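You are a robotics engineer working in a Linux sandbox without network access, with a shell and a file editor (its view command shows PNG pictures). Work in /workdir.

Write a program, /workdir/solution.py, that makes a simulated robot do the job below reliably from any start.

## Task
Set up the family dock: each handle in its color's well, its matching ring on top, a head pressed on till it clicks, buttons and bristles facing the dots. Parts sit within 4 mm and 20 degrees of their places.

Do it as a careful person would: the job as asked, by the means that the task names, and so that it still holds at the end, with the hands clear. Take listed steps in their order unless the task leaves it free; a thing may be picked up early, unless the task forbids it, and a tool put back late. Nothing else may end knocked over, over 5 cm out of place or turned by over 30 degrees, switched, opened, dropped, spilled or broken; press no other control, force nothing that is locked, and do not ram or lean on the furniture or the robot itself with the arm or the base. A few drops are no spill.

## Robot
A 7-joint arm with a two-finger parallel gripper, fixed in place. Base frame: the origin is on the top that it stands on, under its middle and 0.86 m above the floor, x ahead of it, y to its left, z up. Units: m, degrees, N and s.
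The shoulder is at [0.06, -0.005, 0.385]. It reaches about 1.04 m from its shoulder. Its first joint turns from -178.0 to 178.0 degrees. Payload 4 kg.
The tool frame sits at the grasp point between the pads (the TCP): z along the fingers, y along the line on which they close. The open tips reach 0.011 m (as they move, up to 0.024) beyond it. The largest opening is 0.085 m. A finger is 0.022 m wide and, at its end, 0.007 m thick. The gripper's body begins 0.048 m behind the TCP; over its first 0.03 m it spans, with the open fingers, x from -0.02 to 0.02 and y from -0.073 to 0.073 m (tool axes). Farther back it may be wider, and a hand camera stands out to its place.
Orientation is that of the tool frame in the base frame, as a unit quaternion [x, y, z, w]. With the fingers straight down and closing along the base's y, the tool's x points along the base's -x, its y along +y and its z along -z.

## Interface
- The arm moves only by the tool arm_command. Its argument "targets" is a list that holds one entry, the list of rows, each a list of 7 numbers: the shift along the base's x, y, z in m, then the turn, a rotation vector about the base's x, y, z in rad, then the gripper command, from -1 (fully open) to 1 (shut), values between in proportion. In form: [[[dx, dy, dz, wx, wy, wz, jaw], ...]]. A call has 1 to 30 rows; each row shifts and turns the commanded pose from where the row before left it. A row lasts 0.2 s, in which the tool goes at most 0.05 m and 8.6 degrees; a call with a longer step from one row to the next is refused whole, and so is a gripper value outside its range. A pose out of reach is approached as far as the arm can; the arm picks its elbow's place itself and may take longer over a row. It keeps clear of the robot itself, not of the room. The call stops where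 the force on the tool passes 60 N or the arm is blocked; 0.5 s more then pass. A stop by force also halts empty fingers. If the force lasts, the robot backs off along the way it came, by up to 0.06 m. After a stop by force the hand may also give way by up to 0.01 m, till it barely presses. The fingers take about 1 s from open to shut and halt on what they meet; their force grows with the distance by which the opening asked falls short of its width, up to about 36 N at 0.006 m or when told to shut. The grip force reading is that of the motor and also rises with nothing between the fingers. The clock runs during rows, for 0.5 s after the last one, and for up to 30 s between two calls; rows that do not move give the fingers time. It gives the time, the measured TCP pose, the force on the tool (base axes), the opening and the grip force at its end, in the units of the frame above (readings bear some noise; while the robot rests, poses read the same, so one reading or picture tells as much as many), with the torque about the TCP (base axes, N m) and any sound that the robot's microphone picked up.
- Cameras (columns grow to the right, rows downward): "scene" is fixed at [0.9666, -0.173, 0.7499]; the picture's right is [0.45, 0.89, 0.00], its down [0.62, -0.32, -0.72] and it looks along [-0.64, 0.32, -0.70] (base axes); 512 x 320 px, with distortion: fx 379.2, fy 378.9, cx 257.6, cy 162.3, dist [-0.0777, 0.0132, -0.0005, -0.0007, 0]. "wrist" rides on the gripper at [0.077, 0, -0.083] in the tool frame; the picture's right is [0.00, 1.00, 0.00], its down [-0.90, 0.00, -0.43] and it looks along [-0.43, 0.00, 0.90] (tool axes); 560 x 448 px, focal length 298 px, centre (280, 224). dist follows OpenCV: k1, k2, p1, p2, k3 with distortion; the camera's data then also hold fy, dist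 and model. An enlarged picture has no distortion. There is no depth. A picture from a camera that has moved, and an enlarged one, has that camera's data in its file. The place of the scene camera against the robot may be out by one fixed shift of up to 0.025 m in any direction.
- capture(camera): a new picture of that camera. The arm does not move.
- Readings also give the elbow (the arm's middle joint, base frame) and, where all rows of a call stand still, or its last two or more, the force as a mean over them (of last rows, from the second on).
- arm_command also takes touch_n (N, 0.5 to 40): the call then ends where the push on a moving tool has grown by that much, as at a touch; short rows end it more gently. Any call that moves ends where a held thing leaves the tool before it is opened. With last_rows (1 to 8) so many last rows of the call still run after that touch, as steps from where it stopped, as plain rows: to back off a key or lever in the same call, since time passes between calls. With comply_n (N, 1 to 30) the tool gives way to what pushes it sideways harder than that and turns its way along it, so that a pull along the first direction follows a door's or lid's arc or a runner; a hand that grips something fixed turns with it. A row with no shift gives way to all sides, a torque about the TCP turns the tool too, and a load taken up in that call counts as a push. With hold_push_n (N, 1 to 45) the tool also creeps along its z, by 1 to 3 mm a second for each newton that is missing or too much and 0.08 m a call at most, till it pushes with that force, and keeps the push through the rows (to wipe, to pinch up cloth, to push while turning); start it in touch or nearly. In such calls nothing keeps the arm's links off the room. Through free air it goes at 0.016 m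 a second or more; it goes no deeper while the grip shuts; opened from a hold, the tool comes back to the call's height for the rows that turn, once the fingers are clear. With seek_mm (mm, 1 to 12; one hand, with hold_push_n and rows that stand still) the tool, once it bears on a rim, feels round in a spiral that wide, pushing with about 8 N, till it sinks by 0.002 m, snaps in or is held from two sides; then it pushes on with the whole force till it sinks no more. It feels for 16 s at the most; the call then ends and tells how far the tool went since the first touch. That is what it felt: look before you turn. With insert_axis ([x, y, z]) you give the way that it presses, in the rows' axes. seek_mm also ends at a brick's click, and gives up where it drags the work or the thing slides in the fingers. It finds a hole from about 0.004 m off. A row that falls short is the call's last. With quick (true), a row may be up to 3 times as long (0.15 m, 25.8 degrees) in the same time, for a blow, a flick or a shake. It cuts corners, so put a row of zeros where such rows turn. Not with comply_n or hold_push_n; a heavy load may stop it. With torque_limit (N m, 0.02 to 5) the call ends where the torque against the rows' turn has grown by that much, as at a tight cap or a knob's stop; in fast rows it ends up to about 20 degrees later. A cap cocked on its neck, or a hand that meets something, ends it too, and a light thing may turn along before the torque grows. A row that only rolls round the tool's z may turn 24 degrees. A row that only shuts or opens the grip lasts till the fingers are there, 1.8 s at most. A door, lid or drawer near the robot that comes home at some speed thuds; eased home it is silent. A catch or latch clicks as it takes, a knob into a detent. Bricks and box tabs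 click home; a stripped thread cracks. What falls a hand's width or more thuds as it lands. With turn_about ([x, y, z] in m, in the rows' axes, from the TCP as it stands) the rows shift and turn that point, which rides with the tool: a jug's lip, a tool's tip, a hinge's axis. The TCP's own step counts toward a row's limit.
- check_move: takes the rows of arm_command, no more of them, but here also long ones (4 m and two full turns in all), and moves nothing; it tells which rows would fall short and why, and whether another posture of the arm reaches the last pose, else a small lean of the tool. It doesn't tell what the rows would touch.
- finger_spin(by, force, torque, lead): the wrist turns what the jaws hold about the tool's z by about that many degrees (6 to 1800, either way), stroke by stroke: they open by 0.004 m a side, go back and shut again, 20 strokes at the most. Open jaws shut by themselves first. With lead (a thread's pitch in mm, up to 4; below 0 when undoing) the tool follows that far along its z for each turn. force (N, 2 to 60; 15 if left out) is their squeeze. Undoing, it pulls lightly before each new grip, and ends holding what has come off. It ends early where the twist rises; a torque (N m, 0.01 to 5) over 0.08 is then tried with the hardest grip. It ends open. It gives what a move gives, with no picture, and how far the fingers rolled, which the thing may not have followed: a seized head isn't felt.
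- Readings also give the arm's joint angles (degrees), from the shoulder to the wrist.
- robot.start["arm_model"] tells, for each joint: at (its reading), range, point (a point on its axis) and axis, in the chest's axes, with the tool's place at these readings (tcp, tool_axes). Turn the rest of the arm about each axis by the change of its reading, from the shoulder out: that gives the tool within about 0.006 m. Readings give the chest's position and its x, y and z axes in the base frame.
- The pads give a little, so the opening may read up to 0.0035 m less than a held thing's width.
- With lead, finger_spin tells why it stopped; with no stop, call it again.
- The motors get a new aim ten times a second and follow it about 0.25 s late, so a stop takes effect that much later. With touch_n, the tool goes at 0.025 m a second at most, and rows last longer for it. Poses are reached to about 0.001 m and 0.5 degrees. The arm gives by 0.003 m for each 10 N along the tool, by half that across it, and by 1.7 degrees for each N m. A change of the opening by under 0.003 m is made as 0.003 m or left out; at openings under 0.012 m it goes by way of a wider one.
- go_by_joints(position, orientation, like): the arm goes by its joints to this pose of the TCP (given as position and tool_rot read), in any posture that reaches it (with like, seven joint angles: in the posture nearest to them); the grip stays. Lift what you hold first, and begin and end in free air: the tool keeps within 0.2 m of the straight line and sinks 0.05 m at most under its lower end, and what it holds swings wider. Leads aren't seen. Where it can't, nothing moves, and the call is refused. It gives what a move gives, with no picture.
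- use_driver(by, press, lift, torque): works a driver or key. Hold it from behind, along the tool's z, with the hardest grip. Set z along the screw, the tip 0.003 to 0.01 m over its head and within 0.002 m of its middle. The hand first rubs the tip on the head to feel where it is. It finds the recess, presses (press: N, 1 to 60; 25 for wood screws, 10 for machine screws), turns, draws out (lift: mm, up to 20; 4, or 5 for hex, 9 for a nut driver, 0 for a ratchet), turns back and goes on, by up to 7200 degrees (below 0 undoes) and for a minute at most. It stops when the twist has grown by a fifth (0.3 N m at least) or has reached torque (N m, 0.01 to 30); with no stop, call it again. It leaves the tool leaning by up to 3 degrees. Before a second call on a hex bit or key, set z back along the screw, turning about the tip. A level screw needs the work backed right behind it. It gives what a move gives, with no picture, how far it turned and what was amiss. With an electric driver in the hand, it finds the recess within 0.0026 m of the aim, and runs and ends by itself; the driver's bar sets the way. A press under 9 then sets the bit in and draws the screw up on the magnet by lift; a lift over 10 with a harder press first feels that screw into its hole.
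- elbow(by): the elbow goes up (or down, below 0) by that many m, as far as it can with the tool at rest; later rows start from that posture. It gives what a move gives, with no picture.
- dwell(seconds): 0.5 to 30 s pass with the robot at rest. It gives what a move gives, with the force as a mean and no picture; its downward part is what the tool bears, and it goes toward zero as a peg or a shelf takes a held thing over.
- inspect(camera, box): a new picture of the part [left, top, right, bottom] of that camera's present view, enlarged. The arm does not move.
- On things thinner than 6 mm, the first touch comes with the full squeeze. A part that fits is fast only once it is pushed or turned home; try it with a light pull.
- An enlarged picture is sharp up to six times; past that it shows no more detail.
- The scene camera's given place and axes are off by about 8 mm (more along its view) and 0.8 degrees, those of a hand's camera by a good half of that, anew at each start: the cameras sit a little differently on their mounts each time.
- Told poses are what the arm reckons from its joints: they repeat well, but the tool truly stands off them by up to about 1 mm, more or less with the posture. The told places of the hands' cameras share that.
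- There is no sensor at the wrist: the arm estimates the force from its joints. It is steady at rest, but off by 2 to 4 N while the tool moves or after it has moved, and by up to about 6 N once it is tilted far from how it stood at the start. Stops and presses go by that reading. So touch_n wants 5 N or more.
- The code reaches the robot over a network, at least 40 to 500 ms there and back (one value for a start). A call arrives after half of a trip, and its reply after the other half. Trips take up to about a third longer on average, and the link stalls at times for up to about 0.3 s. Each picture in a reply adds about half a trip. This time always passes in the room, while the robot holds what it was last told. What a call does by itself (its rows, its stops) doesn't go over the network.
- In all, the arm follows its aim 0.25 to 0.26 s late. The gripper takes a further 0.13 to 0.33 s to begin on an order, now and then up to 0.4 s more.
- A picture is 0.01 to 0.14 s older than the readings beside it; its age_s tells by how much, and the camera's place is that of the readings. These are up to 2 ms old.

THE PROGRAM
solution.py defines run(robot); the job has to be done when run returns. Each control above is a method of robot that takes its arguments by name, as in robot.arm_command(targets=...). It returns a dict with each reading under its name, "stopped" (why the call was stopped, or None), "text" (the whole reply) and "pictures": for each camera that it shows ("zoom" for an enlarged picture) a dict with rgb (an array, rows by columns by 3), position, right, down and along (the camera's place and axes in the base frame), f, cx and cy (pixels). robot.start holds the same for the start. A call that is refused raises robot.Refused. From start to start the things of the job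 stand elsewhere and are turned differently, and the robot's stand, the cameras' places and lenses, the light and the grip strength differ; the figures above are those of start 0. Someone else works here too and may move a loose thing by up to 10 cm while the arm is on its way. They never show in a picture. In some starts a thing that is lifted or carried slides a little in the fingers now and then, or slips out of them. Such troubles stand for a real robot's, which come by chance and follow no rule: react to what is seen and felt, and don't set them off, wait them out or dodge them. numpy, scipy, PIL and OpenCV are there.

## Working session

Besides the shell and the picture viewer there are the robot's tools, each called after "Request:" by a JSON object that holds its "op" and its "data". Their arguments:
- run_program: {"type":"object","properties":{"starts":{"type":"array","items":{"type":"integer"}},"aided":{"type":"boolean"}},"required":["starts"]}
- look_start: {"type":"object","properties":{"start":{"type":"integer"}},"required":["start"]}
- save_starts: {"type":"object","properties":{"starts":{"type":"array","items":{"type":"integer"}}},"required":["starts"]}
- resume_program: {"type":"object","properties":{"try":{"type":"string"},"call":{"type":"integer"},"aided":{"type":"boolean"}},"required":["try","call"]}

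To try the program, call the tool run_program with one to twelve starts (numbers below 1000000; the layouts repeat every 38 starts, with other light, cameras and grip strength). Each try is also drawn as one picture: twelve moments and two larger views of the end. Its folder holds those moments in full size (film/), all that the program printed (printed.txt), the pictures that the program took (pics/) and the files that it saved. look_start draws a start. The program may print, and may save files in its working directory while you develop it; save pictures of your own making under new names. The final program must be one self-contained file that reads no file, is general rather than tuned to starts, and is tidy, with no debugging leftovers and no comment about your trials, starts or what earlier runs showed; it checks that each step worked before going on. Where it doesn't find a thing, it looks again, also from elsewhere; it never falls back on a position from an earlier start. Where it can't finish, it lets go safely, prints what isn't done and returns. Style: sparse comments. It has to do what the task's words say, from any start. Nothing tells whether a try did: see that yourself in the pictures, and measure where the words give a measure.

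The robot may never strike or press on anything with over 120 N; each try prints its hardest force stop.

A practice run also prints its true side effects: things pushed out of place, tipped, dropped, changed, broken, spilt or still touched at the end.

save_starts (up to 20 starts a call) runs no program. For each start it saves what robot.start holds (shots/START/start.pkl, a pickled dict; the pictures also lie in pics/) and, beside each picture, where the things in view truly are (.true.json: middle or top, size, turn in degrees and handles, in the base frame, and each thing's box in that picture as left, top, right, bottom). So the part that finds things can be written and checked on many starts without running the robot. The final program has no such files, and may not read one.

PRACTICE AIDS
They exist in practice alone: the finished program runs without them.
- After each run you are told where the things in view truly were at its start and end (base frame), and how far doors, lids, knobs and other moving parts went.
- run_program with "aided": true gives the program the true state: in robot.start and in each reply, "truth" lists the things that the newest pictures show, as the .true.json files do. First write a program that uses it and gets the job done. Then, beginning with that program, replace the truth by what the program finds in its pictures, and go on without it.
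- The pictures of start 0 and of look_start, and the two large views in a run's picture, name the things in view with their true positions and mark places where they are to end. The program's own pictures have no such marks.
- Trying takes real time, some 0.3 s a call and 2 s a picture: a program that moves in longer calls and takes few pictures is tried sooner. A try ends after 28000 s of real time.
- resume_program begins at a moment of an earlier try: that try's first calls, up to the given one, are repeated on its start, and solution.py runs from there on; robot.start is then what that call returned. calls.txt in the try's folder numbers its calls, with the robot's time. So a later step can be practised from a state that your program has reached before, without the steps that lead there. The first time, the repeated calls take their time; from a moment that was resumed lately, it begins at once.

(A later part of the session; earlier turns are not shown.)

```bash
cd /workdir && cat src/c_eye.py
```

```text
# ---------------------------------------------------------------- pictures

HUES = {'pink': (303, 366), 'blue': (194, 232), 'green': (85, 155), 'purple': (250, 299)}
LEAST_CHROMA = {'pink': 0.12, 'blue': 0.3, 'green': 0.2, 'purple': 0.16}


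def ramp(x, middle, width):
    return np.clip((x - middle) / width + 0.5, 0, 1)


def sample(image, pixels):
    flat = pixels.reshape(-1, 2).astype(np.float32)
    flat = np.pad(flat, ((0, -len(flat) % 1024), (0, 0))).reshape(-1, 1024, 2)
    values = cv2.remap(image, flat, None, cv2.INTER_LINEAR, borderMode=cv2.BORDER_REPLICATE)
    return values.reshape(-1, *image.shape[2:])[:pixels.size // 2].reshape(pixels.shape[:-1] + image.shape[2:])


def blocked(points, eye, boxes):
    """Whether a box lies between each of the points and the eye."""
    way = (eye - points)[..., None, None, :]
    t = (boxes - points[..., None, None, :]) / np.where(np.abs(way) < 1e-9, 1e-9, way)
    enter, leave = t.min(-2).max(-1), t.max(-2).min(-1)
    return ((enter < leave) & (leave > 0) & (enter < 1)).any(-1)


class View:
    """A picture with its camera. `fix` is the camera's true pose against its told one."""

    def __init__(self, picture, fix=Pose([0, 0, 0]), mount=None, opening=None):
        axes = np.c_[picture['right'], picture['down'], picture['along']]
        self.told = Pose(1e3 * np.array(picture['position']), Rotation.from_matrix(axes).as_matrix())
        self.fix, self.opening = fix, opening
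        self.tool = mount and self.told @ mount.inv()
        self.rgb = np.asarray(picture['rgb'], np.float32) / 255
        self.size = np.array(self.rgb.shape[1::-1])
        self.f, self.middle = picture['f'], np.array([picture['cx'], picture['cy']])
        self.k1, self.k2 = (list(picture.get('dist', ())) + [0, 0])[:2]
        self.layers = {}

    @property
    def pose(self):
        return self.told @ self.fix

    def project(self, points):
        local = self.pose.inv() @ points
        flat = local[..., :2] / np.maximum(local[..., 2:], 1)
        if self.k1:
            square = np.minimum((flat ** 2).sum(-1, keepdims=True), 1.5)
            flat = flat * (1 + self.k1 * square + self.k2 * square ** 2)
        return flat * self.f + self.middle - 0.5

    def cast(self, pixels, height):
        """Where the pixels' rays come down to the height."""
        flat = (np.asarray(pixels) + 0.5 - self.middle) / self.f
        rays = np.concatenate([flat, np.ones_like(flat[..., :1])], -1) @ self.pose.R.T
        return self.pose.p + rays * (height - self.pose.p[2]) / np.minimum(rays[..., 2:], -0.05)

    def grain(self, point):
        """The size of a pixel at the point."""
        return max((self.pose.inv() @ point)[2], 20) / self.f

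    def layer(self, name):
        """The picture as one quantity: the likeness to a colour, darkness, chroma or plain tones."""
        if name not in self.layers:
            rgb = cv2.GaussianBlur(self.rgb, (0, 0), 0.8)
            high, low = rgb.max(2), rgb.min(2)
            chroma = (high - low) / (high + 0.06)
            if name in HUES:
                start, end = HUES[name]
                off = np.abs(wrap(cv2.cvtColor(rgb, cv2.COLOR_RGB2HSV)[..., 0] - (start + end) / 2))
                least = LEAST_CHROMA[name] * (1 - 0.55 * ramp(high, 0.9, 0.2))
                image = ramp(-off, (start - end) / 2, 12) * ramp(chroma, least, 0.7 * least)
            else:
                image = {'white': 2.5 * (0.4 * low - chroma), 'dark': -np.log(high + 0.05), 'tones': rgb,
                         'chroma': rgb - rgb.mean(2, keepdims=True)}[name]
            self.layers[name] = image.astype(np.float32)
        return self.layers[name]

    def read(self, name, points):
        return sample(self.layer(name), self.project(points))

    def falls(self, name, points, across, depth):
        return self.read(name, points - depth * across) - self.read(name, points + depth * across)

    def sees(self, points):
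        """Which of the points are in the picture and not behind the fingers."""
        pixels = self.project(points)
        seen = ((pixels > 2) & (pixels < self.size - 3)).all(-1)
        if self.tool:
            local = self.tool.inv()
            seen &= ~blocked(local @ points, local @ self.pose.p, finger_boxes(self.opening) + [[-0.7] * 3, [0.7] * 3])
        return seen


class Eye:
    """The camera on the wrist."""

    def __init__(self, robot, arm):
        self.robot, self.arm = robot, arm
        self.finder = View(robot.start['pictures']['wrist'])
        self.mount = arm.pose.inv() @ self.finder.told
        self.fix = self.finder.fix

    def glance(self):
        return View(self.robot.capture(camera='wrist')['pictures']['wrist'], self.fix, self.mount, self.arm.width)

    def zoom(self, points, margin):
        finder = self.finder
        finder.told, finder.fix = self.arm.pose @ self.mount, self.fix
        pixels = np.clip(finder.project(points), 0, finder.size)
        pad = margin / min(map(finder.grain, points))
        low, high = pixels.min(0) - pad, pixels.max(0) + pad
        half = finder.size / 2 * np.clip(((high - low) / finder.size).max(), 1 / 6, 0.98)
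        middle = np.clip((low + high) / 2, half, finder.size - half)
        reply = self.robot.inspect(camera='wrist', box=[round(v) for v in (*(middle - half), *(middle + half))])
        return View(reply['pictures']['zoom'], self.fix, self.mount, self.arm.width)

    def vantage(self, target, R, distance):
        """The tool's pose from which the camera looks at the target."""
        return Pose(target - R @ (self.mount @ (distance * Z)), R)


# ---------------------------------------------------------------- fitting outlines

BRISTLES = np.array([[(-6.3, -13, 50), (6.3, 3.5, 76)]])


def around(angles):
    return np.stack([np.cos(angles), np.sin(angles), 0 * angles], -1)


def inside(part, points):
    radius, height = np.hypot(points[..., 0], points[..., 1]), points[..., 2]
    outer = np.interp(height, *part.profile[1:3 if part.kind == 'ring' else -1].T, left=0, right=0)
    return (radius < outer - 0.1) & (radius >= part.profile[0, 1])


def outline(part, pose, view):
    """The part's visible edges: points, outward directions, which are silhouette, and the share in view."""
    profile, eye = part.profile, pose.inv() @ view.pose.p
    normals = unit(np.diff(profile, axis=0)) * [1, -1]
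    edges = []
    for i, (height, radius) in enumerate(profile[:-1]):
        before, after, (next_height, next_radius) = normals[i - 1], normals[i], profile[i + 1]
        if radius > 0:
            out = around(np.linspace(0, 2 * np.pi, int(16 + 5 * radius), endpoint=False))
            points = out * radius + height * Z
            faces = [out * n[0] + n[1] * Z for n in (before, after)]
            facing = [((eye - points) * face).sum(1) > 0 for face in faces]
            across = unit(np.cross(np.cross(Z, out), eye - points))
            across *= np.sign((across * (faces[0] + faces[1])).sum(1, keepdims=True))
            rim = facing[0] != facing[1]
            keep = rim | (facing[0] & (before @ after < 0.5))
            edges.append((points[keep], across[keep], rim[keep]))
        if next_height > height:
            t = np.linspace(0, 1, int((next_height - height) / 2) + 3)[1:-1]
            heights, radii = height + t * (next_height - height), radius + t * (next_radius - radius)
            cosine = (radii - after[1] / after[0] * (eye[2] - heights)) / (np.hypot(*eye[:2]) + 1e-9)
            keep = np.abs(cosine) < 0.95
            for side in (-1, 1):
                out = around(np.arctan2(eye[1], eye[0]) + side * np.arccos(cosine[keep]))
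                edges.append((out * radii[keep, None] + heights[keep, None] * Z, out * after[0] + after[1] * Z,
                              np.ones(keep.sum(), bool)))
    points, across, rim = (np.concatenate(column) for column in zip(*edges))
    sight = points[:, None] + unit(eye - points)[:, None] * np.geomspace(0.5, 150, 45)[:, None]
    keep = ~inside(part, sight).any(1) & (points[:, 2] >= part.shown[0]) & (points[:, 2] <= part.shown[1])
    if part.kind == 'head':
        keep &= ~blocked(points, eye, BRISTLES)
    if part.kind == 'handle' and pose.axis[2] > 0.9:
        keep &= (pose @ points)[:, 2] > DOCK_TOP + 4
    whole = keep.sum()
    keep &= view.sees(pose @ points)
    return pose @ points[keep], across[keep] @ pose.R.T, rim[keep], keep.sum() / max(whole, 1)


def find_edges(view, layer, points, across, reach):
    """How far along `across` the picture's edges lie from the points, and how strong they are."""
    step = max(view.grain(points.mean(0)) / 2, reach / 20)
    offsets = step * np.arange(-int(reach / step) - 3, int(reach / step) + 4)
    values = view.read(layer, points[:, None] + across[:, None] * offsets[:, None])
    fall = values[:, :-4] - values[:, 4:]
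    fall = np.linalg.norm(fall, axis=2) if fall.ndim == 3 else np.clip(fall, 0, None)
    offsets, rows = offsets[2:-2], np.arange(len(points))
    peak = np.zeros_like(fall)
    peak[:, 1:-1] = fall[:, 1:-1] * (fall[:, 1:-1] >= np.maximum(fall[:, :-2], fall[:, 2:]))
    best = np.clip((np.sqrt(peak) / (1 + (offsets / reach) ** 2)).argmax(1), 1, len(offsets) - 2)
    a, b, c = fall[rows, best - 1], fall[rows, best], fall[rows, best + 1]
    return offsets[best] + step * np.clip((a - c) / (2 * (a - 2 * b + c) - 1e-9), -1, 1), peak[rows, best]


def robust_solve(rows, offsets, weights, noise, prior, slack):
    """The small motion that explains the offsets; prior and slack are its expected value and spread."""
    step = np.zeros(rows.shape[1])
    for scale in (8, 4, 2, 1.5, 1.5):
        w = weights / (1 + ((offsets - rows @ step) / (scale * noise)) ** 2) / noise ** 2
        step = np.linalg.solve(rows.T @ (rows * w[:, None]) + np.diag(slack ** -2.0),
                               rows.T @ (w * offsets) + prior * slack ** -2.0)
    return step


def motion_rows(points, across, frame):
    """How the points move along `across` with a shift and a turn of the frame."""
    return np.c_[across @ frame.R, np.radians(np.cross(points - frame.p, across) @ frame.R)]


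def moved(pose, frame, step):
    return frame @ Pose(step[:3], turn(step[3:6], 1)) @ frame.inv() @ pose


def shifts_within(span, step, ways=(X, Y)):
    steps = step * np.arange(-round(span / step), round(span / step) + 1)
    return np.array(list(itertools.product(steps, repeat=len(ways)))) @ ways


def aligned(part, pose, view, span, ways=(X, Y)):
    """The pose, shifted along the ways till its outline lies on the picture's edges, as (score, pose)."""
    score, finest = 0.0, max(0.3, view.grain(pose.p))
    while span > 1.6 * finest:
        step = max(finest, span / (9 if len(ways) > 1 else 40))
        points, across, rim, _ = outline(part, pose, view)
        few, shifts = slice(None, None, len(points) // 90 + 1), shifts_within(span, step, ways)
        points, across, rim = points[few] + shifts[:, None], across[few], rim[few]
        if rim.sum() < 8:
            break
        tint = np.clip(view.falls(part.colour, points[:, rim], across[rim], 1.2 * step), -0.5, 0.7)
        edge = np.minimum(np.linalg.norm(view.falls('tones', points, across, 0.8 * step), axis=2), 0.25)
        scores = 0.5 * tint.mean(1) + 2.5 * edge.mean(1)
        score, pose = scores.max(), pose + shifts[scores.argmax()]
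        span = 1.6 * step
    return score, pose


def fit(part, start, view, slack, reach=0, frame=None):
    """Fits the part's outline to the picture; gives the pose and the share of the outline that matches."""
    pose, frame = start, frame or Pose(start @ (part.length / 2 * Z))
    grain = view.grain(frame.p)
    fine, noise = max(0.5, 1.5 * grain), max(0.06, 0.35 * grain)
    stages = [(part.colour, span) for span in (reach, reach / 2, reach / 4) if span > fine]
    for layer, span in stages + [('tones', 2 * fine), ('tones', fine)]:
        points, across, rim, share = outline(part, pose, view)
        if rim.sum() < 8:
            return start, 0.0
        if layer != 'tones':
            points, across, rim = points[rim], across[rim], rim[rim]
        offsets, strength = find_edges(view, layer, points, across, span)
        weights = ramp(strength, *((0.06, 0.08) if layer == 'tones' else (0.2, 0.3))) * 40 / len(points)
        back = frame.inv() @ start @ pose.inv() @ frame
        rows = np.c_[motion_rows(points, across, frame), rim]
        step = robust_solve(rows, offsets, weights, max(noise, span / 8),
                            np.r_[back.p, rotvec(back.R), 0], np.r_[slack, 0.3 * grain])
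        pose = moved(pose, frame, step)
    sharp = ramp(strength, 0.05, 0.04) * ramp(-np.abs(offsets - rows @ step), -0.6 * fine, 0.4 * fine)
    within = view.read(part.colour, points[rim] - 2 * fine * across[rim])
    tinted = ramp(within, -0.6, 0.4) if part.colour == 'white' else within
    return pose, sharp.mean() * min(1.0, 1.6 * tinted.mean()) * min(1.0, 3 * share)


# ---------------------------------------------------------------- the dock

MARKS = [(well, RIM_RADIUS) for well in WELLS] + [(dot, DOT_RADIUS) for dot in DOTS]


def spot_dock(view, middle, span, cell=2.0):
    """The board's rough pose from four dark wells in a row with coloured dots before them, or None."""
    grid = np.mgrid[-span:span:cell, -span:span:cell].transpose(2, 1, 0) + middle[:2]
    points = np.dstack([grid, np.full(grid.shape[:2], DOCK_TOP)])
    pixels = view.project(points)
    shown = ((pixels > 0) & (pixels < view.size - 1)).all(-1)
    dark = sample(view.layer('dark'), pixels)
    beside = np.max([np.roll(cv2.blur(dark, (3, 3)), np.rint(out[:2] * 21 / cell).astype(int), (0, 1))
                     for out in around(np.arange(8) * np.pi / 4)], 0)
    wells = cv2.GaussianBlur(np.clip(cv2.blur(dark, (7, 7)) - beside, -0.3, 1.0) * shown, (0, 0), 1.0)
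    dots = cv2.blur(sum(sample(view.layer(colour), pixels) for colour in HUES), (5, 5))
    seeds = np.argwhere(wells > max(0.1, np.quantile(wells, 0.998)))[:, ::-1]
    board, best = None, 0.12
    for yaw in np.arange(0, 360 if len(seeds) else 0, 1.5):
        R = turn(Z, yaw)
        w, d = (sample(image, seeds[:, None] + ((spots - WELLS[1]) @ R.T)[:, :2] / cell)
                for image, spots in ((wells, WELLS), (dots, DOTS)))
        scores = (0.6 * w.min(1) + 0.4 * w.mean(1)) * (0.3 + d.mean(1))
        if scores.max() > best:
            x, y = seeds[scores.argmax()]
            board, best = Pose(points[y, x] - R @ WELLS[1], R), scores.max()
    return board


def circle(centre, radius, view):
    out = around(np.linspace(0, 2 * np.pi, int(3 * radius), endpoint=False))
    points = centre + radius * out
    across = unit(np.cross(np.cross(Z, out), view.pose.p - points))
    return points, across * np.sign((across * out).sum(1, keepdims=True))


def fit_dock(views, board, slack, spans):
    """Fits the board's pose and the camera's fix to the dock's marks; also gives the share that matches."""
    height, fix = board.p[2], views[0].fix
    for span in spans:
        rows, offsets, weights = [], [], []
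        dock = Pose(board @ WELLS.mean(0))
        marks = MARKS if span < 5 else [(well, BORE_RADIUS) for well in WELLS]
        for view, (centre, radius) in itertools.product(views, marks):
            points, across = circle(board @ centre, radius, view)
            if span < 5:
                found, strength = find_edges(view, 'chroma', points, across, span)
                weight = ramp(strength, 0.04, 0.04)
            else:
                shifts = shifts_within(span, 1)
                scores = np.clip(view.falls('dark', points + shifts[:, None], across, 1.5), -0.5, 0.7).mean(1)
                found, weight = across @ shifts[scores.argmax()], ramp(scores.max(), 0.4, 0.2)
            rows.append(np.c_[motion_rows(points, across, dock), -motion_rows(points, across, view.pose)])
            offsets.append(found)
            weights.append(weight * view.sees(points) * 4 / len(points))
        rows, offsets, weights = map(np.concatenate, (rows, offsets, weights))
        prior = (height - board.p[2]) * np.eye(12)[2]
        step = robust_solve(rows, offsets, weights, min(span, 6) / 6, prior, slack)
        board, fix = moved(board, dock, step), fix @ Pose(step[6:9], turn(step[9:], 1))
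        for view in views:
            view.fix = fix
    return board, fix, weights @ (np.abs(offsets - rows @ step) < 0.35) / (weights.sum() + 1)


def track_dock(view, board):
    """The board's pose after it may have crept a little, or None."""
    points, across = map(np.concatenate, zip(*(circle(board @ centre, radius, view) for centre, radius in MARKS)))
    seen, shifts = view.sees(points), shifts_within(12, 0.75)
    if seen.sum() < 30:
        return None
    edges = np.linalg.norm(view.falls('chroma', points[seen] + shifts[:, None], across[seen], 0.8), axis=2)
    board = board + shifts[np.minimum(edges, 0.08).mean(1).argmax()]
    board, _, share = fit_dock([view], board, np.r_[3, 3, [1e-3] * 3, 0.5, [1e-3] * 6], (1.5, 1, 0.8))
    return board if share > 0.55 else None


def well_colours(views, board):
    spots = board @ (DOTS[:, None] + 4 * around(np.arange(6.0)))
    votes = [sum((view.read(colour, spots) * view.sees(spots)).sum(1) for view in views) for colour in HUES]
    return [list(HUES)[i] for i in linear_sum_assignment(np.transpose(votes), maximize=True)[1]]


# ---------------------------------------------------------------- finding the parts

ATTITUDES = [np.eye(3)] + [turn(Z, a) @ turn(X, tilt) for tilt, step in ((30, 30), (58, 20), (88, 15))
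                           for a in range(0, 360, step)]


def level_under(board, points, supports):
    local = (board.inv() @ points)[..., None, :2]
    over = (np.abs(local - supports[:, :2]) < supports[:, 2:4]).all(-1)
    return board.p[2] + (over * supports[:, 5]).max(-1)


def resting(part, R, pixels, height, view, board):
    """The feet of parts that rest in attitude R, their axes at that height being seen at the pixels."""
    supports = FIXTURES[1:2 if part.kind == 'handle' and R[2, 2] > 0.99 else 4]
    rise = height * R[2, 2] - part.lowest(Pose([0, 0, 0], R))
    level = level_under(board, view.cast(pixels, board.p[2] + BOARD_TOP + rise) - height * R[:, 2], supports)
    return view.cast(pixels, (level + rise)[..., None]) - height * R[:, 2]


def ridge_scores(part, view, feet, axis):
    """How well a band of the part's colour and shape runs from each of the feet along the axis."""
    handle = part.kind == 'handle'
    heights = np.linspace(112, 35 if axis[2] > 0.99 else 5, 9) if handle else np.linspace(3, 48, 9)
    radii = np.interp(heights, *part.profile[1:].T)[:, None]
    sight = unit(view.pose.p - feet)
    side = unit(np.cross(axis, sight))
    spine = feet[:, None] + heights[:, None] * axis
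    core = np.minimum(*(view.read(part.colour, spine + s * 0.6 * radii * side[:, None]) for s in (-1, 1)))
    flank = sum(view.read(part.colour, spine + s * (radii + 3.5) * side[:, None]) for s in (-1, 1)) / 2
    past = np.cross(sight, side) * (radii[0] * np.abs(sight @ axis) + 3.5)[:, None]
    end = core[:, 0] - view.read(part.colour, feet + 118 * axis + past if handle else feet - past)
    score = 0.75 * np.clip(core - flank, -0.3, 0.8).mean(1) + 0.25 * np.clip(end, -0.3, 0.8)
    if handle:
        return score
    tufts = feet[:, None] + 63 * axis + np.arange(-9, 10, 3)[:, None] * side[:, None]
    return score + 0.25 * view.read('blue', tufts).max(1) - 0.15


def sightings(part, view, board):
    """Poses at which the picture may show such a part, as (score, pose), the likeliest first."""
    size = 2 * int(part.radius / view.grain(view.cast(view.size / 2, board.p[2] + 30))) + 3
    near, far = (cv2.blur(view.layer(part.colour), (k, k)) for k in (round(0.8 * size), 2 * size))
    blobs = near - (2 if part.kind == 'ring' else 1) * (6 * far - near) / 5
    if part.kind == 'ring':
        rows, columns = np.nonzero((blobs > 0.08) & (blobs >= cv2.dilate(blobs, np.ones((size, size)))))
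        feet = resting(part, board.R, np.c_[columns, rows], 4, view, board) if len(rows) else []
        found = [(score, Pose(foot, board.R)) for score, foot in zip(blobs[rows, columns], feet)]
    else:
        stride = max(1, round(size / 10))
        coarse = blobs[::stride, ::stride]
        order = np.argsort(-coarse, axis=None)[:min(2500, (coarse > 0.08).sum())]
        pixels = stride * np.column_stack(np.unravel_index(order, coarse.shape))[:, ::-1]
        found = []
        for R in board.R @ ATTITUDES if len(pixels) else ():
            feet = resting(part, R, pixels, 80 if part.kind == 'handle' else 9, view, board)
            scores = ridge_scores(part, view, feet, R[:, 2]) + 0.08 * (R[2, 2] > 0.99)
            found += [(scores[i], Pose(feet[i], R)) for i in np.argsort(-scores)[:150] if scores[i] > 0.2]
    return sorted(found, key=lambda sighting: -sighting[0])


def distinct(found, apart, degrees=180):
    """Those of the ranked poses that differ from all before them."""
    kept = []
    for _, pose in found:
        if all(np.linalg.norm(pose.p - other.p) > apart or angle(pose.axis, other.axis) > degrees for other in kept):
            kept.append(pose)
            yield pose


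def settle(part, guess, view, board):
    """Fits a part that rests on something; gives the pose and the quality of the fit."""
    half = part.length / 2 * Z
    pose = aligned(part, guess, view, 14 if part.kind == 'handle' else 6)[1]
    for tilt, reach in [(0.5, 0)] if guess.axis[2] > 0.999 else [(15, 5), (8, 2)]:
        pose, quality = fit(part, pose, view, np.r_[6, 6, 8, [tilt] * 3], reach)
    gaps = board.p[2] + LEVELS - part.lowest(pose)
    gap, middle = gaps[np.abs(gaps).argmin()], pose @ half
    if abs(gap) < 0.02 * np.linalg.norm(view.pose.p - middle):
        pose = pose + (view.cast(view.project(middle), middle[2] + gap) - middle)
        if angle(pose.axis, Z) < 3:
            level = Pose([*pose.p[:2], part.lowest(pose)], swing(pose.axis, Z) @ pose.R)
            return fit(part, level, view, np.r_[3, 3, [1e-3] * 4])
    return pose, quality


def identify(part, view, board, near, radius):
    """The pose of such a part within the radius of the point in a close picture, and the quality of its fit."""
    half = part.length / 2 * Z
    found = [(score, pose) for score, pose in sightings(part, view, board)
             if np.linalg.norm(view.project(pose @ half) - view.project(near)) * view.grain(near) < radius]
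    if part.kind == 'ring' and found:
        pixel = view.project(found[0][1] @ half)
        found = [aligned(part, Pose(resting(part, R, pixel, 4, view, board), R), view, 6) for R in board.R @ ATTITUDES]
        found.sort(key=lambda sighting: -sighting[0] - 0.1 * (sighting[1].axis[2] > 0.99))
    best = (None, 0.0)
    for guess in itertools.islice(distinct(found, 25, 20), 6):
        pose, quality = settle(part, guess, view, board)
        if quality > best[1] + 0.03:
            best = pose @ RING_FLIP if part.kind == 'ring' and pose.axis[2] < 0 else pose, quality
        if quality > 0.88:
            break
    return best


def mark_of(kind):
    """Points and normals of the button or the blue tufts, their colour, and how far off it is plain again."""
    if kind == 'handle':
        points = [(x, -13, 82.5 + z) for x in range(-5, 6) for z in range(-5, 6) if np.hypot(x, z) < 5.5]
        return np.array(points), np.tile(-Y, (len(points), 1)), 'white', 14
    faces = [((x, -12, z), -Y) for x in range(-4, 5) for z in np.arange(60.5, 67)]
    faces += [((4.2 * s, y, z), s * X) for s in (-1, 1) for y in np.arange(-11.5, -3) for z in np.arange(60.5, 67)]
    return *map(np.array, zip(*faces)), 'blue', 8


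def facing(part, pose, view):
    """The pose, turned about its axis to where the picture shows the part's face, or None."""
    points, normals, colour, apart = mark_of(part.kind)
    best, bound = None, 4.0
    for spin in range(0, 360, 2):
        option = pose @ Pose([0, 0, 0], turn(Z, spin))
        spots = option @ points
        area = np.clip(normals @ option.R.T @ unit(view.pose.p - spots.mean(0)), 0, None) * view.sees(spots)
        plain = np.maximum(*(view.read(colour, spots + s * apart * pose.axis) for s in (-1, 1)))
        score = area @ (np.tanh(5 * (view.read(colour, spots) - plain)) - 0.25)
        if score > bound:
            best, bound = option, score
    return best
```

```bash
cd /workdir && cat src/stub.py && cat src/spy.py
```

```text
def zoom(robot, arm, pts, tag, margin=12):
    TAG[0] = tag
    cam = arm.pose @ Pose([77.8, 0, -82.5], np.c_[[0, 1, 0], [-0.9027, 0, -0.4302], [-0.4302, 0, 0.9027]])
    d = cam.inv() @ np.array(pts); uv = d[:, :2] / d[:, 2:] * 298.5 + [280, 224]
    m = margin * 298.5 / d[:, 2].min() + 18
    lo, hi = uv.min(0) - m, uv.max(0) + m
    k = np.clip(((hi - lo) / [560, 448]).max(), 1 / 6, 1); half = k * np.array([280, 224])
    c = np.clip((lo + hi) / 2, half, [560, 448] - half)
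    return robot.inspect(camera='wrist', box=[int(round(v)) for v in (*(c - half), *(c + half))])

def ends(part, pose=None):
    return (pose or part.pose) @ np.array([[0, 0, 0], [0, 0, part.length]])

def true_pose(job, part, near=None):
    name = {'handle': part.colour + ' brush', 'ring': part.colour + ' marker', 'head': 'brush head'}[part.kind]
    ts = [t for t in job.robot.fresh if name in t['name']]
    if not ts: return None
    near = part.centre if near is None else near
    t = min(ts, key=lambda t: np.linalg.norm(np.array(t['centre']) * 1e3 - near))
    c = np.array(t['centre']) * 1e3; b = job.board.inv() @ c; a = Z
    R = turn(Z, t['yaw'])
    if part.kind == 'ring':
        if t['tilt'] == 90: a = turn(Z, t['yaw']) @ X
        elif 20 < t['tilt'] < 160:
            o = np.sign(b[1]) * Y if abs(b[1]) > 100 else np.sign(b[0]) * X
            a = job.board.R @ (o * np.sin(np.radians(t['tilt'])) + Z * abs(np.cos(np.radians(t['tilt']))))
        R = swing(Z, a) @ job.board.R
    part.t = t
    return Pose(c - part.length / 2 * a - (R @ [0, -2, 0] if part.kind == 'head' else 0), R)

class Job:
    def __init__(s, robot):
        s.robot = robot; s.arm = Arm(robot); s.parts = []
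    def level(s, hang=25):
        return max([160] + [ends(p)[:, 2].max() for p in s.parts]) + hang + 22
    def seat(s, kind, i): return s.board @ Pose([*WELLS[i][:2], SEATS[kind]])
    def room(s, *without): return Room(s.board, [p for p in s.parts if p not in without])
    def viewpoint(s, cam_xy, h, yaw, pitch):
        R = s.board.R @ downward(yaw, pitch)
        return within_reach(Pose(s.board @ np.array([*cam_xy, h]) - R @ [77.8, 0, -82.5], R))
    def rep(s, tag, part):
        p = true_pose(s, part, s.arm.pose.p)
        if p is None: say(tag, part, 'unseen'); return
        t = part.t; c = np.array(t['centre']) * 1e3
        say(tag, s.robot.n, part, 'hand', s.arm.pose.inv() @ c, 'brd', s.board.inv() @ c, 'tilt', t['tilt'], 'yaw', round(wrap(t['yaw'] - azimuth(s.board.R[:, 0]))), 'w', round(s.arm.width, 1), 'q', s.arm.joints[[2, 4, 5, 6]].round())
    def pick(s, part, there, endings):
        arm = s.arm
        for attempt in range(3):
            plan = plan_grasp(part, s.board, s.room(part), there, endings)
            if not plan: raise Trouble(f'no plan {part}')
            _, tool, opening, shut = plan
            arm.opening = opening
            arm.travel(within_reach(tool + 75 * Z), s.level())
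            zoom(s.robot, arm, ends(part), f'hover {part}')
            p = true_pose(s, part)
            if p is None or np.linalg.norm(p.p - part.pose.p) > 30 :
                TAG[0] = 'again'; s.robot.capture(camera='wrist'); p = true_pose(s, part)
            if p is None: raise Trouble(f'lost {part}')
            d = np.linalg.norm(p.p - part.pose.p)
            if d > 3:
                print('MOVED', part, s.board.inv() @ part.centre, s.board.inv() @ p.p); say('MOVED', part, s.board.inv() @ part.centre, s.board.inv() @ p.p, part.t); part.pose = p; continue
            tool = tool + (p.p - part.pose.p); part.pose = part.pose + (p.p - part.pose.p)
            break
        s.rep('hover', part)
        arm.settle_at(tool + (50 if part.kind != 'ring' else 20) * Z)
        stop = arm.move(arm.aim + (tool.p[2] - arm.aim.p[2]) * Z, step=10, touch_n=10)
        arm.grip(0)
        hold = arm.pose.inv() @ part.pose
        say('grasp', part, 'miss', arm.pose.p - tool.p, 'w', arm.width, 'F', arm.force, 'cost', plan[0])
        if abs(arm.width - shut) > 3.5:
            arm.grip(opening); arm.move(arm.aim + 60 * Z); raise Trouble(f'width {part}')
        stop = arm.move(arm.aim + 32 * Z, step=16)
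        if stop: raise Trouble(f'lift {part} {stop}')
        return hold, opening, shut
    def put(s, part, i):
        arm = s.arm
        below = [p for p in s.parts if p.seated and p.well == i]
        there = s.room(part, *below); seat = s.seat(part.kind, i)
        hold, opening, shut = s.pick(part, there, lambda h: seatings(part, h, seat))
        _, tool = best_of(seatings(part, hold, seat), there, opening, shut)
        if tool is None: raise Trouble('no seating')
        entry = {'handle': 22, 'ring': 26, 'head': 18}[part.kind]
        s.parts.remove(part)
        try:
            arm.travel(tool + (entry + 45) * Z, s.level(arm.pose.p[2] - ends(part, arm.pose @ hold)[:, 2].min() + 4))
        finally:
            s.parts.append(part)
        zoom(s.robot, arm, ends(part, arm.pose @ hold) if part.kind != 'head' else arm.pose @ hold @ np.array([[0, 0, 0], [0, 0, 58]]), f'held {part}', 10)
        s.rep('held', part)
        p = true_pose(s, part, arm.pose.p)
        dxy = (p.p - (arm.pose @ hold).p) * [1, 1, 0] if p is not None else 0 * Z
        if np.linalg.norm(dxy) > 2.2 and part.kind != 'head': tool = tool + -dxy; say('SLID', dxy)
        zoom(s.robot, arm, [seat.p + 22 * Z, seat.p + (0 if part.kind == 'handle' else -20) * Z], f'target {part}', 22)
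        h = below and true_pose(s, [p for p in below if p.kind == 'handle'][0])
        if h and np.linalg.norm((h.p - seat.p)[:2]) > 1.2: say('handle off', h.p - seat.p); tool = tool + (h.p - seat.p) * [1, 1, 0]
        arm.settle_at(tool + (entry + 4) * Z)
        if part.kind == 'head':
            f0 = arm.force.copy(); tr = []
            arm.move(arm.aim + -9 * Z, step=3, touch_n=6)
            say('entry', arm.pose.p - tool.p, arm.force)
            if arm.pose.p[2] - tool.p[2] > 15.5:
                r = s.robot.arm_command(targets=[arm._rows([arm.aim] * 3)], hold_push_n=9, seek_mm=4, insert_axis=[0, 0, -1]); arm._read(r); arm.aim = arm.pose
                say('seek', arm.pose.p - tool.p, r['text'].replace('\n', ' | ')); print('SEEK', round(arm.pose.p[2] - tool.p[2]))
                tool = Pose([*arm.pose.p[:2], tool.p[2]], tool.R)
            for k in range(25):
                miss = (tool.p - arm.pose.p) * [1, 1, 0]
                arm.move(arm.aim + (-3 * Z + (miss if np.linalg.norm(miss) > 0.7 else 0)))
                tr.append(f'{arm.pose.p[2] - tool.p[2]:.1f}:{arm.force[2] - f0[2]:.0f}')
                if 'snap' in arm.heard or arm.force[2] > 44 or arm.pose.p[2] < tool.p[2] - 8: break
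            say('press', *tr, arm.heard, 'F', arm.force, 'off', arm.pose.p - tool.p)
            if 'snap' not in arm.heard: print('NOSNAP', i)
            arm.move(Pose([*tool.p[:2], arm.pose.p[2] + 1], tool.R))
        else:
            arm.move(arm.aim + -(entry + 12) * Z, step=5, touch_n=8)
            say('seat', part, arm.pose.p - tool.p, arm.force)
            if arm.pose.p[2] - tool.p[2] > 2:
                arm.move(arm.aim + -(arm.pose.p[2] - tool.p[2] + 5) * Z, step=3, touch_n=10); say('seat2', arm.pose.p - tool.p, arm.force)
        arm.grip(opening)
        arm.follow(line(arm.aim, arm.aim + 80 * Z) + [arm.aim + 80 * Z])
        part.pose = seat; part.seated = True; part.well = i
        zoom(s.robot, arm, [seat.p + part.length * Z, seat.p + (22 if part.kind == 'handle' else -20) * Z], f'placed {part}', 16)
        s.rep('placed', part)
    def stage(s, part):
        arm = s.arm
        spots = [s.board @ np.array([x, -155, 0.]) for x in (0, 60, -60, 120, -120)]
        spot = next(q for q in spots if all(np.linalg.norm((p.centre - q)[:2]) > 50 for p in s.parts))
        there = s.room(part)
        hold, opening, shut = s.pick(part, there, lambda h: layings(h, spot))
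        _, tool = best_of(layings(hold, spot), there, opening, shut)
        arm.travel(tool + 20 * Z, s.level(35))
        zoom(s.robot, arm, ends(part, arm.pose @ hold), f'held2 {part}')
        arm.move(tool, step=5, touch_n=8); arm.grip(opening)
        arm.move(arm.aim + -35 * arm.aim.axis, step=15)
        part.pose = Pose(spot, s.board.R)
        zoom(s.robot, arm, ends(part), f'laid {part}', 40)
        s.rep('laid', part); part.pose = true_pose(s, part) or part.pose
    def attempt(s, f, part, *a):
        try: f(part, *a)
        except Trouble as e:
            print('TROUBLE', part, str(e)[:70]); say('TROUBLE', part, e, 'at', s.board.inv() @ s.arm.pose.p, 'w', s.arm.width)
            TAG[0] = 'trouble'; s.robot.capture(camera='wrist'); s.rep('after', part)
            s.robot.capture(camera='scene'); s.rep('after', part)
            if s.arm.opening == 0 and s.arm.width > 5: raise
            s.arm.opening = 40; s.arm.move(within_reach(s.arm.aim + 30 * Z))
            p = true_pose(s, part)
            if p is not None and (part.kind == 'ring' or part.t['tilt'] < 5) and p.p[2] < 40: part.pose = p; return 'again'
            return 'lost'
    def run(s):
        arm = s.arm
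        t = [t for t in s.robot.start['truth'] if 'handle' in t['name']][0]
        HP = dict(zip(HUES, [(-170, -45), (-170, 50), (-235, 50), (-235, -45)]))
        R = turn(Z, t['yaw']); s.board = Pose(np.array([*t['centre'][:2], 0]) * 1e3 - R @ [*HP[t['name'].split()[0]], 0], R)
        arm.opening = 60
        mid = s.board @ WELLS.mean(0)
        first = True; rings = {}
        def collect():
            for c in HUES:
                p = Part('ring', c, Pose(mid)); q = true_pose(s, p)
                if q is not None: p.pose = q; rings[c] = p
        for x in (-170, 0, 190):
            goal = s.viewpoint((x, -50), 420, -90, 10)
            if first: arm.move(within_reach(arm.aim + max(0, 300 - arm.aim.p[2]) * Z)); arm.unwind(goal); first = False
            arm.travel(goal, 220); TAG[0] = 'survey'; s.robot.capture(camera='wrist'); collect()
        for yaw, pitch, dist in ((-90, 0, 280), (-25, 15, 330), (50, 0, 280), (130, 10, 330), (-90, -10, 340)):
            R = s.board.R @ downward(yaw, pitch)
            goal = Pose(mid - R @ ([77.8, 0, -82.5] + dist * np.array([-0.4302, 0, 0.9027])), R)
            arm.travel(within_reach(goal), 200); zoom(s.robot, arm, s.board @ np.r_[WELLS, DOTS], 'cal', 20); collect()
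        s.parts = [Part('handle', c, s.board @ Pose([*HP[c], 12])) for c in HUES]
        s.parts += [Part('head', 'white', s.board @ Pose([*xy, 12])) for xy in [(170, -65.5), (235, -65.5), (170, 78.5), (235, 78.5)]]
        s.parts += list(rings.values())
        if len(rings) < 4: print('rings', len(rings))
        handles = s.parts[:4]; heads = s.parts[4:8]
        spot = s.board @ np.array([0, -155, 0.])
        for p in rings.values():
            docked = Room(s.board, [q for q in s.parts if q is not p and q.kind != 'handle'] + [Part('handle', '', s.seat('handle', i)) for i in range(4)])
            late = plan_grasp(p, s.board, docked, docked, lambda h: layings(h, spot))
            if late and late[0] < 15: continue
            now = plan_grasp(p, s.board, s.room(p), docked, lambda h: layings(h, spot))
            if now and (not late or now[0] < late[0] - 8): s.attempt(s.stage, p)
        for i in (0, 1, 2, 3):
            for _ in range(3):
                if s.attempt(s.put, handles[i], i) != 'again': break
        for i, c in enumerate(HUES):
            p = rings.get(c)
            for _ in range(4):
                if not p or not handles[i].seated: break
                if p.tilt > 15: s.attempt(s.stage, p); continue
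                if s.attempt(s.put, p, i) != 'again': break
        for i in (3, 2, 1, 0):
            if not handles[i].seated: continue
            seat = s.seat('head', i); below = [p for p in s.parts if p.seated and p.well == i]
            cost = lambda p: (plan_grasp(p, s.board, s.room(p), s.room(p, *below), lambda h: seatings(p, h, seat)) or [1e9])[0]
            p = min(heads, key=cost); heads.remove(p)
            for _ in range(3):
                if s.attempt(s.put, p, i) != 'again': break
        arm.travel(s.viewpoint((0, -150), 400, -90, 0), s.level()); zoom(s.robot, arm, [mid + 180 * Z, *(s.board @ WELLS)], 'end', 30)

def run(robot):
    spy = Spy(robot)
    try: Job(spy).run()
    finally: dump()
import pickle, time
np.set_printoptions(suppress=True, precision=1, linewidth=200)
LOG = []
TAG = ['']
class Spy:
    def __init__(s, robot):
        s.r = robot; s.start = robot.start; s.Refused = robot.Refused; s.n = 0; s.truth = {}; s.last = robot.start; s.fresh=[]
        s.note('start', {}, robot.start)
    def note(s, name, kw, rep):
        d = {k: v for k, v in rep.items() if k not in ('pictures', 'text')}
        d['pics'] = {c: {k: v for k, v in p.items() if k != 'rgb'} for c, p in rep.get('pictures', {}).items()}
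        LOG.append((s.n, name, TAG[0], kw, d))
        if 'position' in rep: s.last = rep
        if rep.get('pictures') and 'truth' in rep: s.fresh = rep['truth']
        if rep.get('stopped') or rep.get('heard'): say('   #', s.n, name, rep.get('stopped'), rep.get('heard', ''), rep.get('wrist_force'))
    def __getattr__(s, name):
        def call(**kw):
            s.n += 1
            rep = getattr(s.r, name)(**kw)
            s.note(name, kw, rep)
            return rep
        return call
TEXT = []
def say(*a):
    TEXT.append(' '.join(str(x) for x in a))
def dump():
    pickle.dump(LOG, open('log.pkl', 'wb')); open('log.txt', 'w').write('\n'.join(TEXT) + '\n')
```

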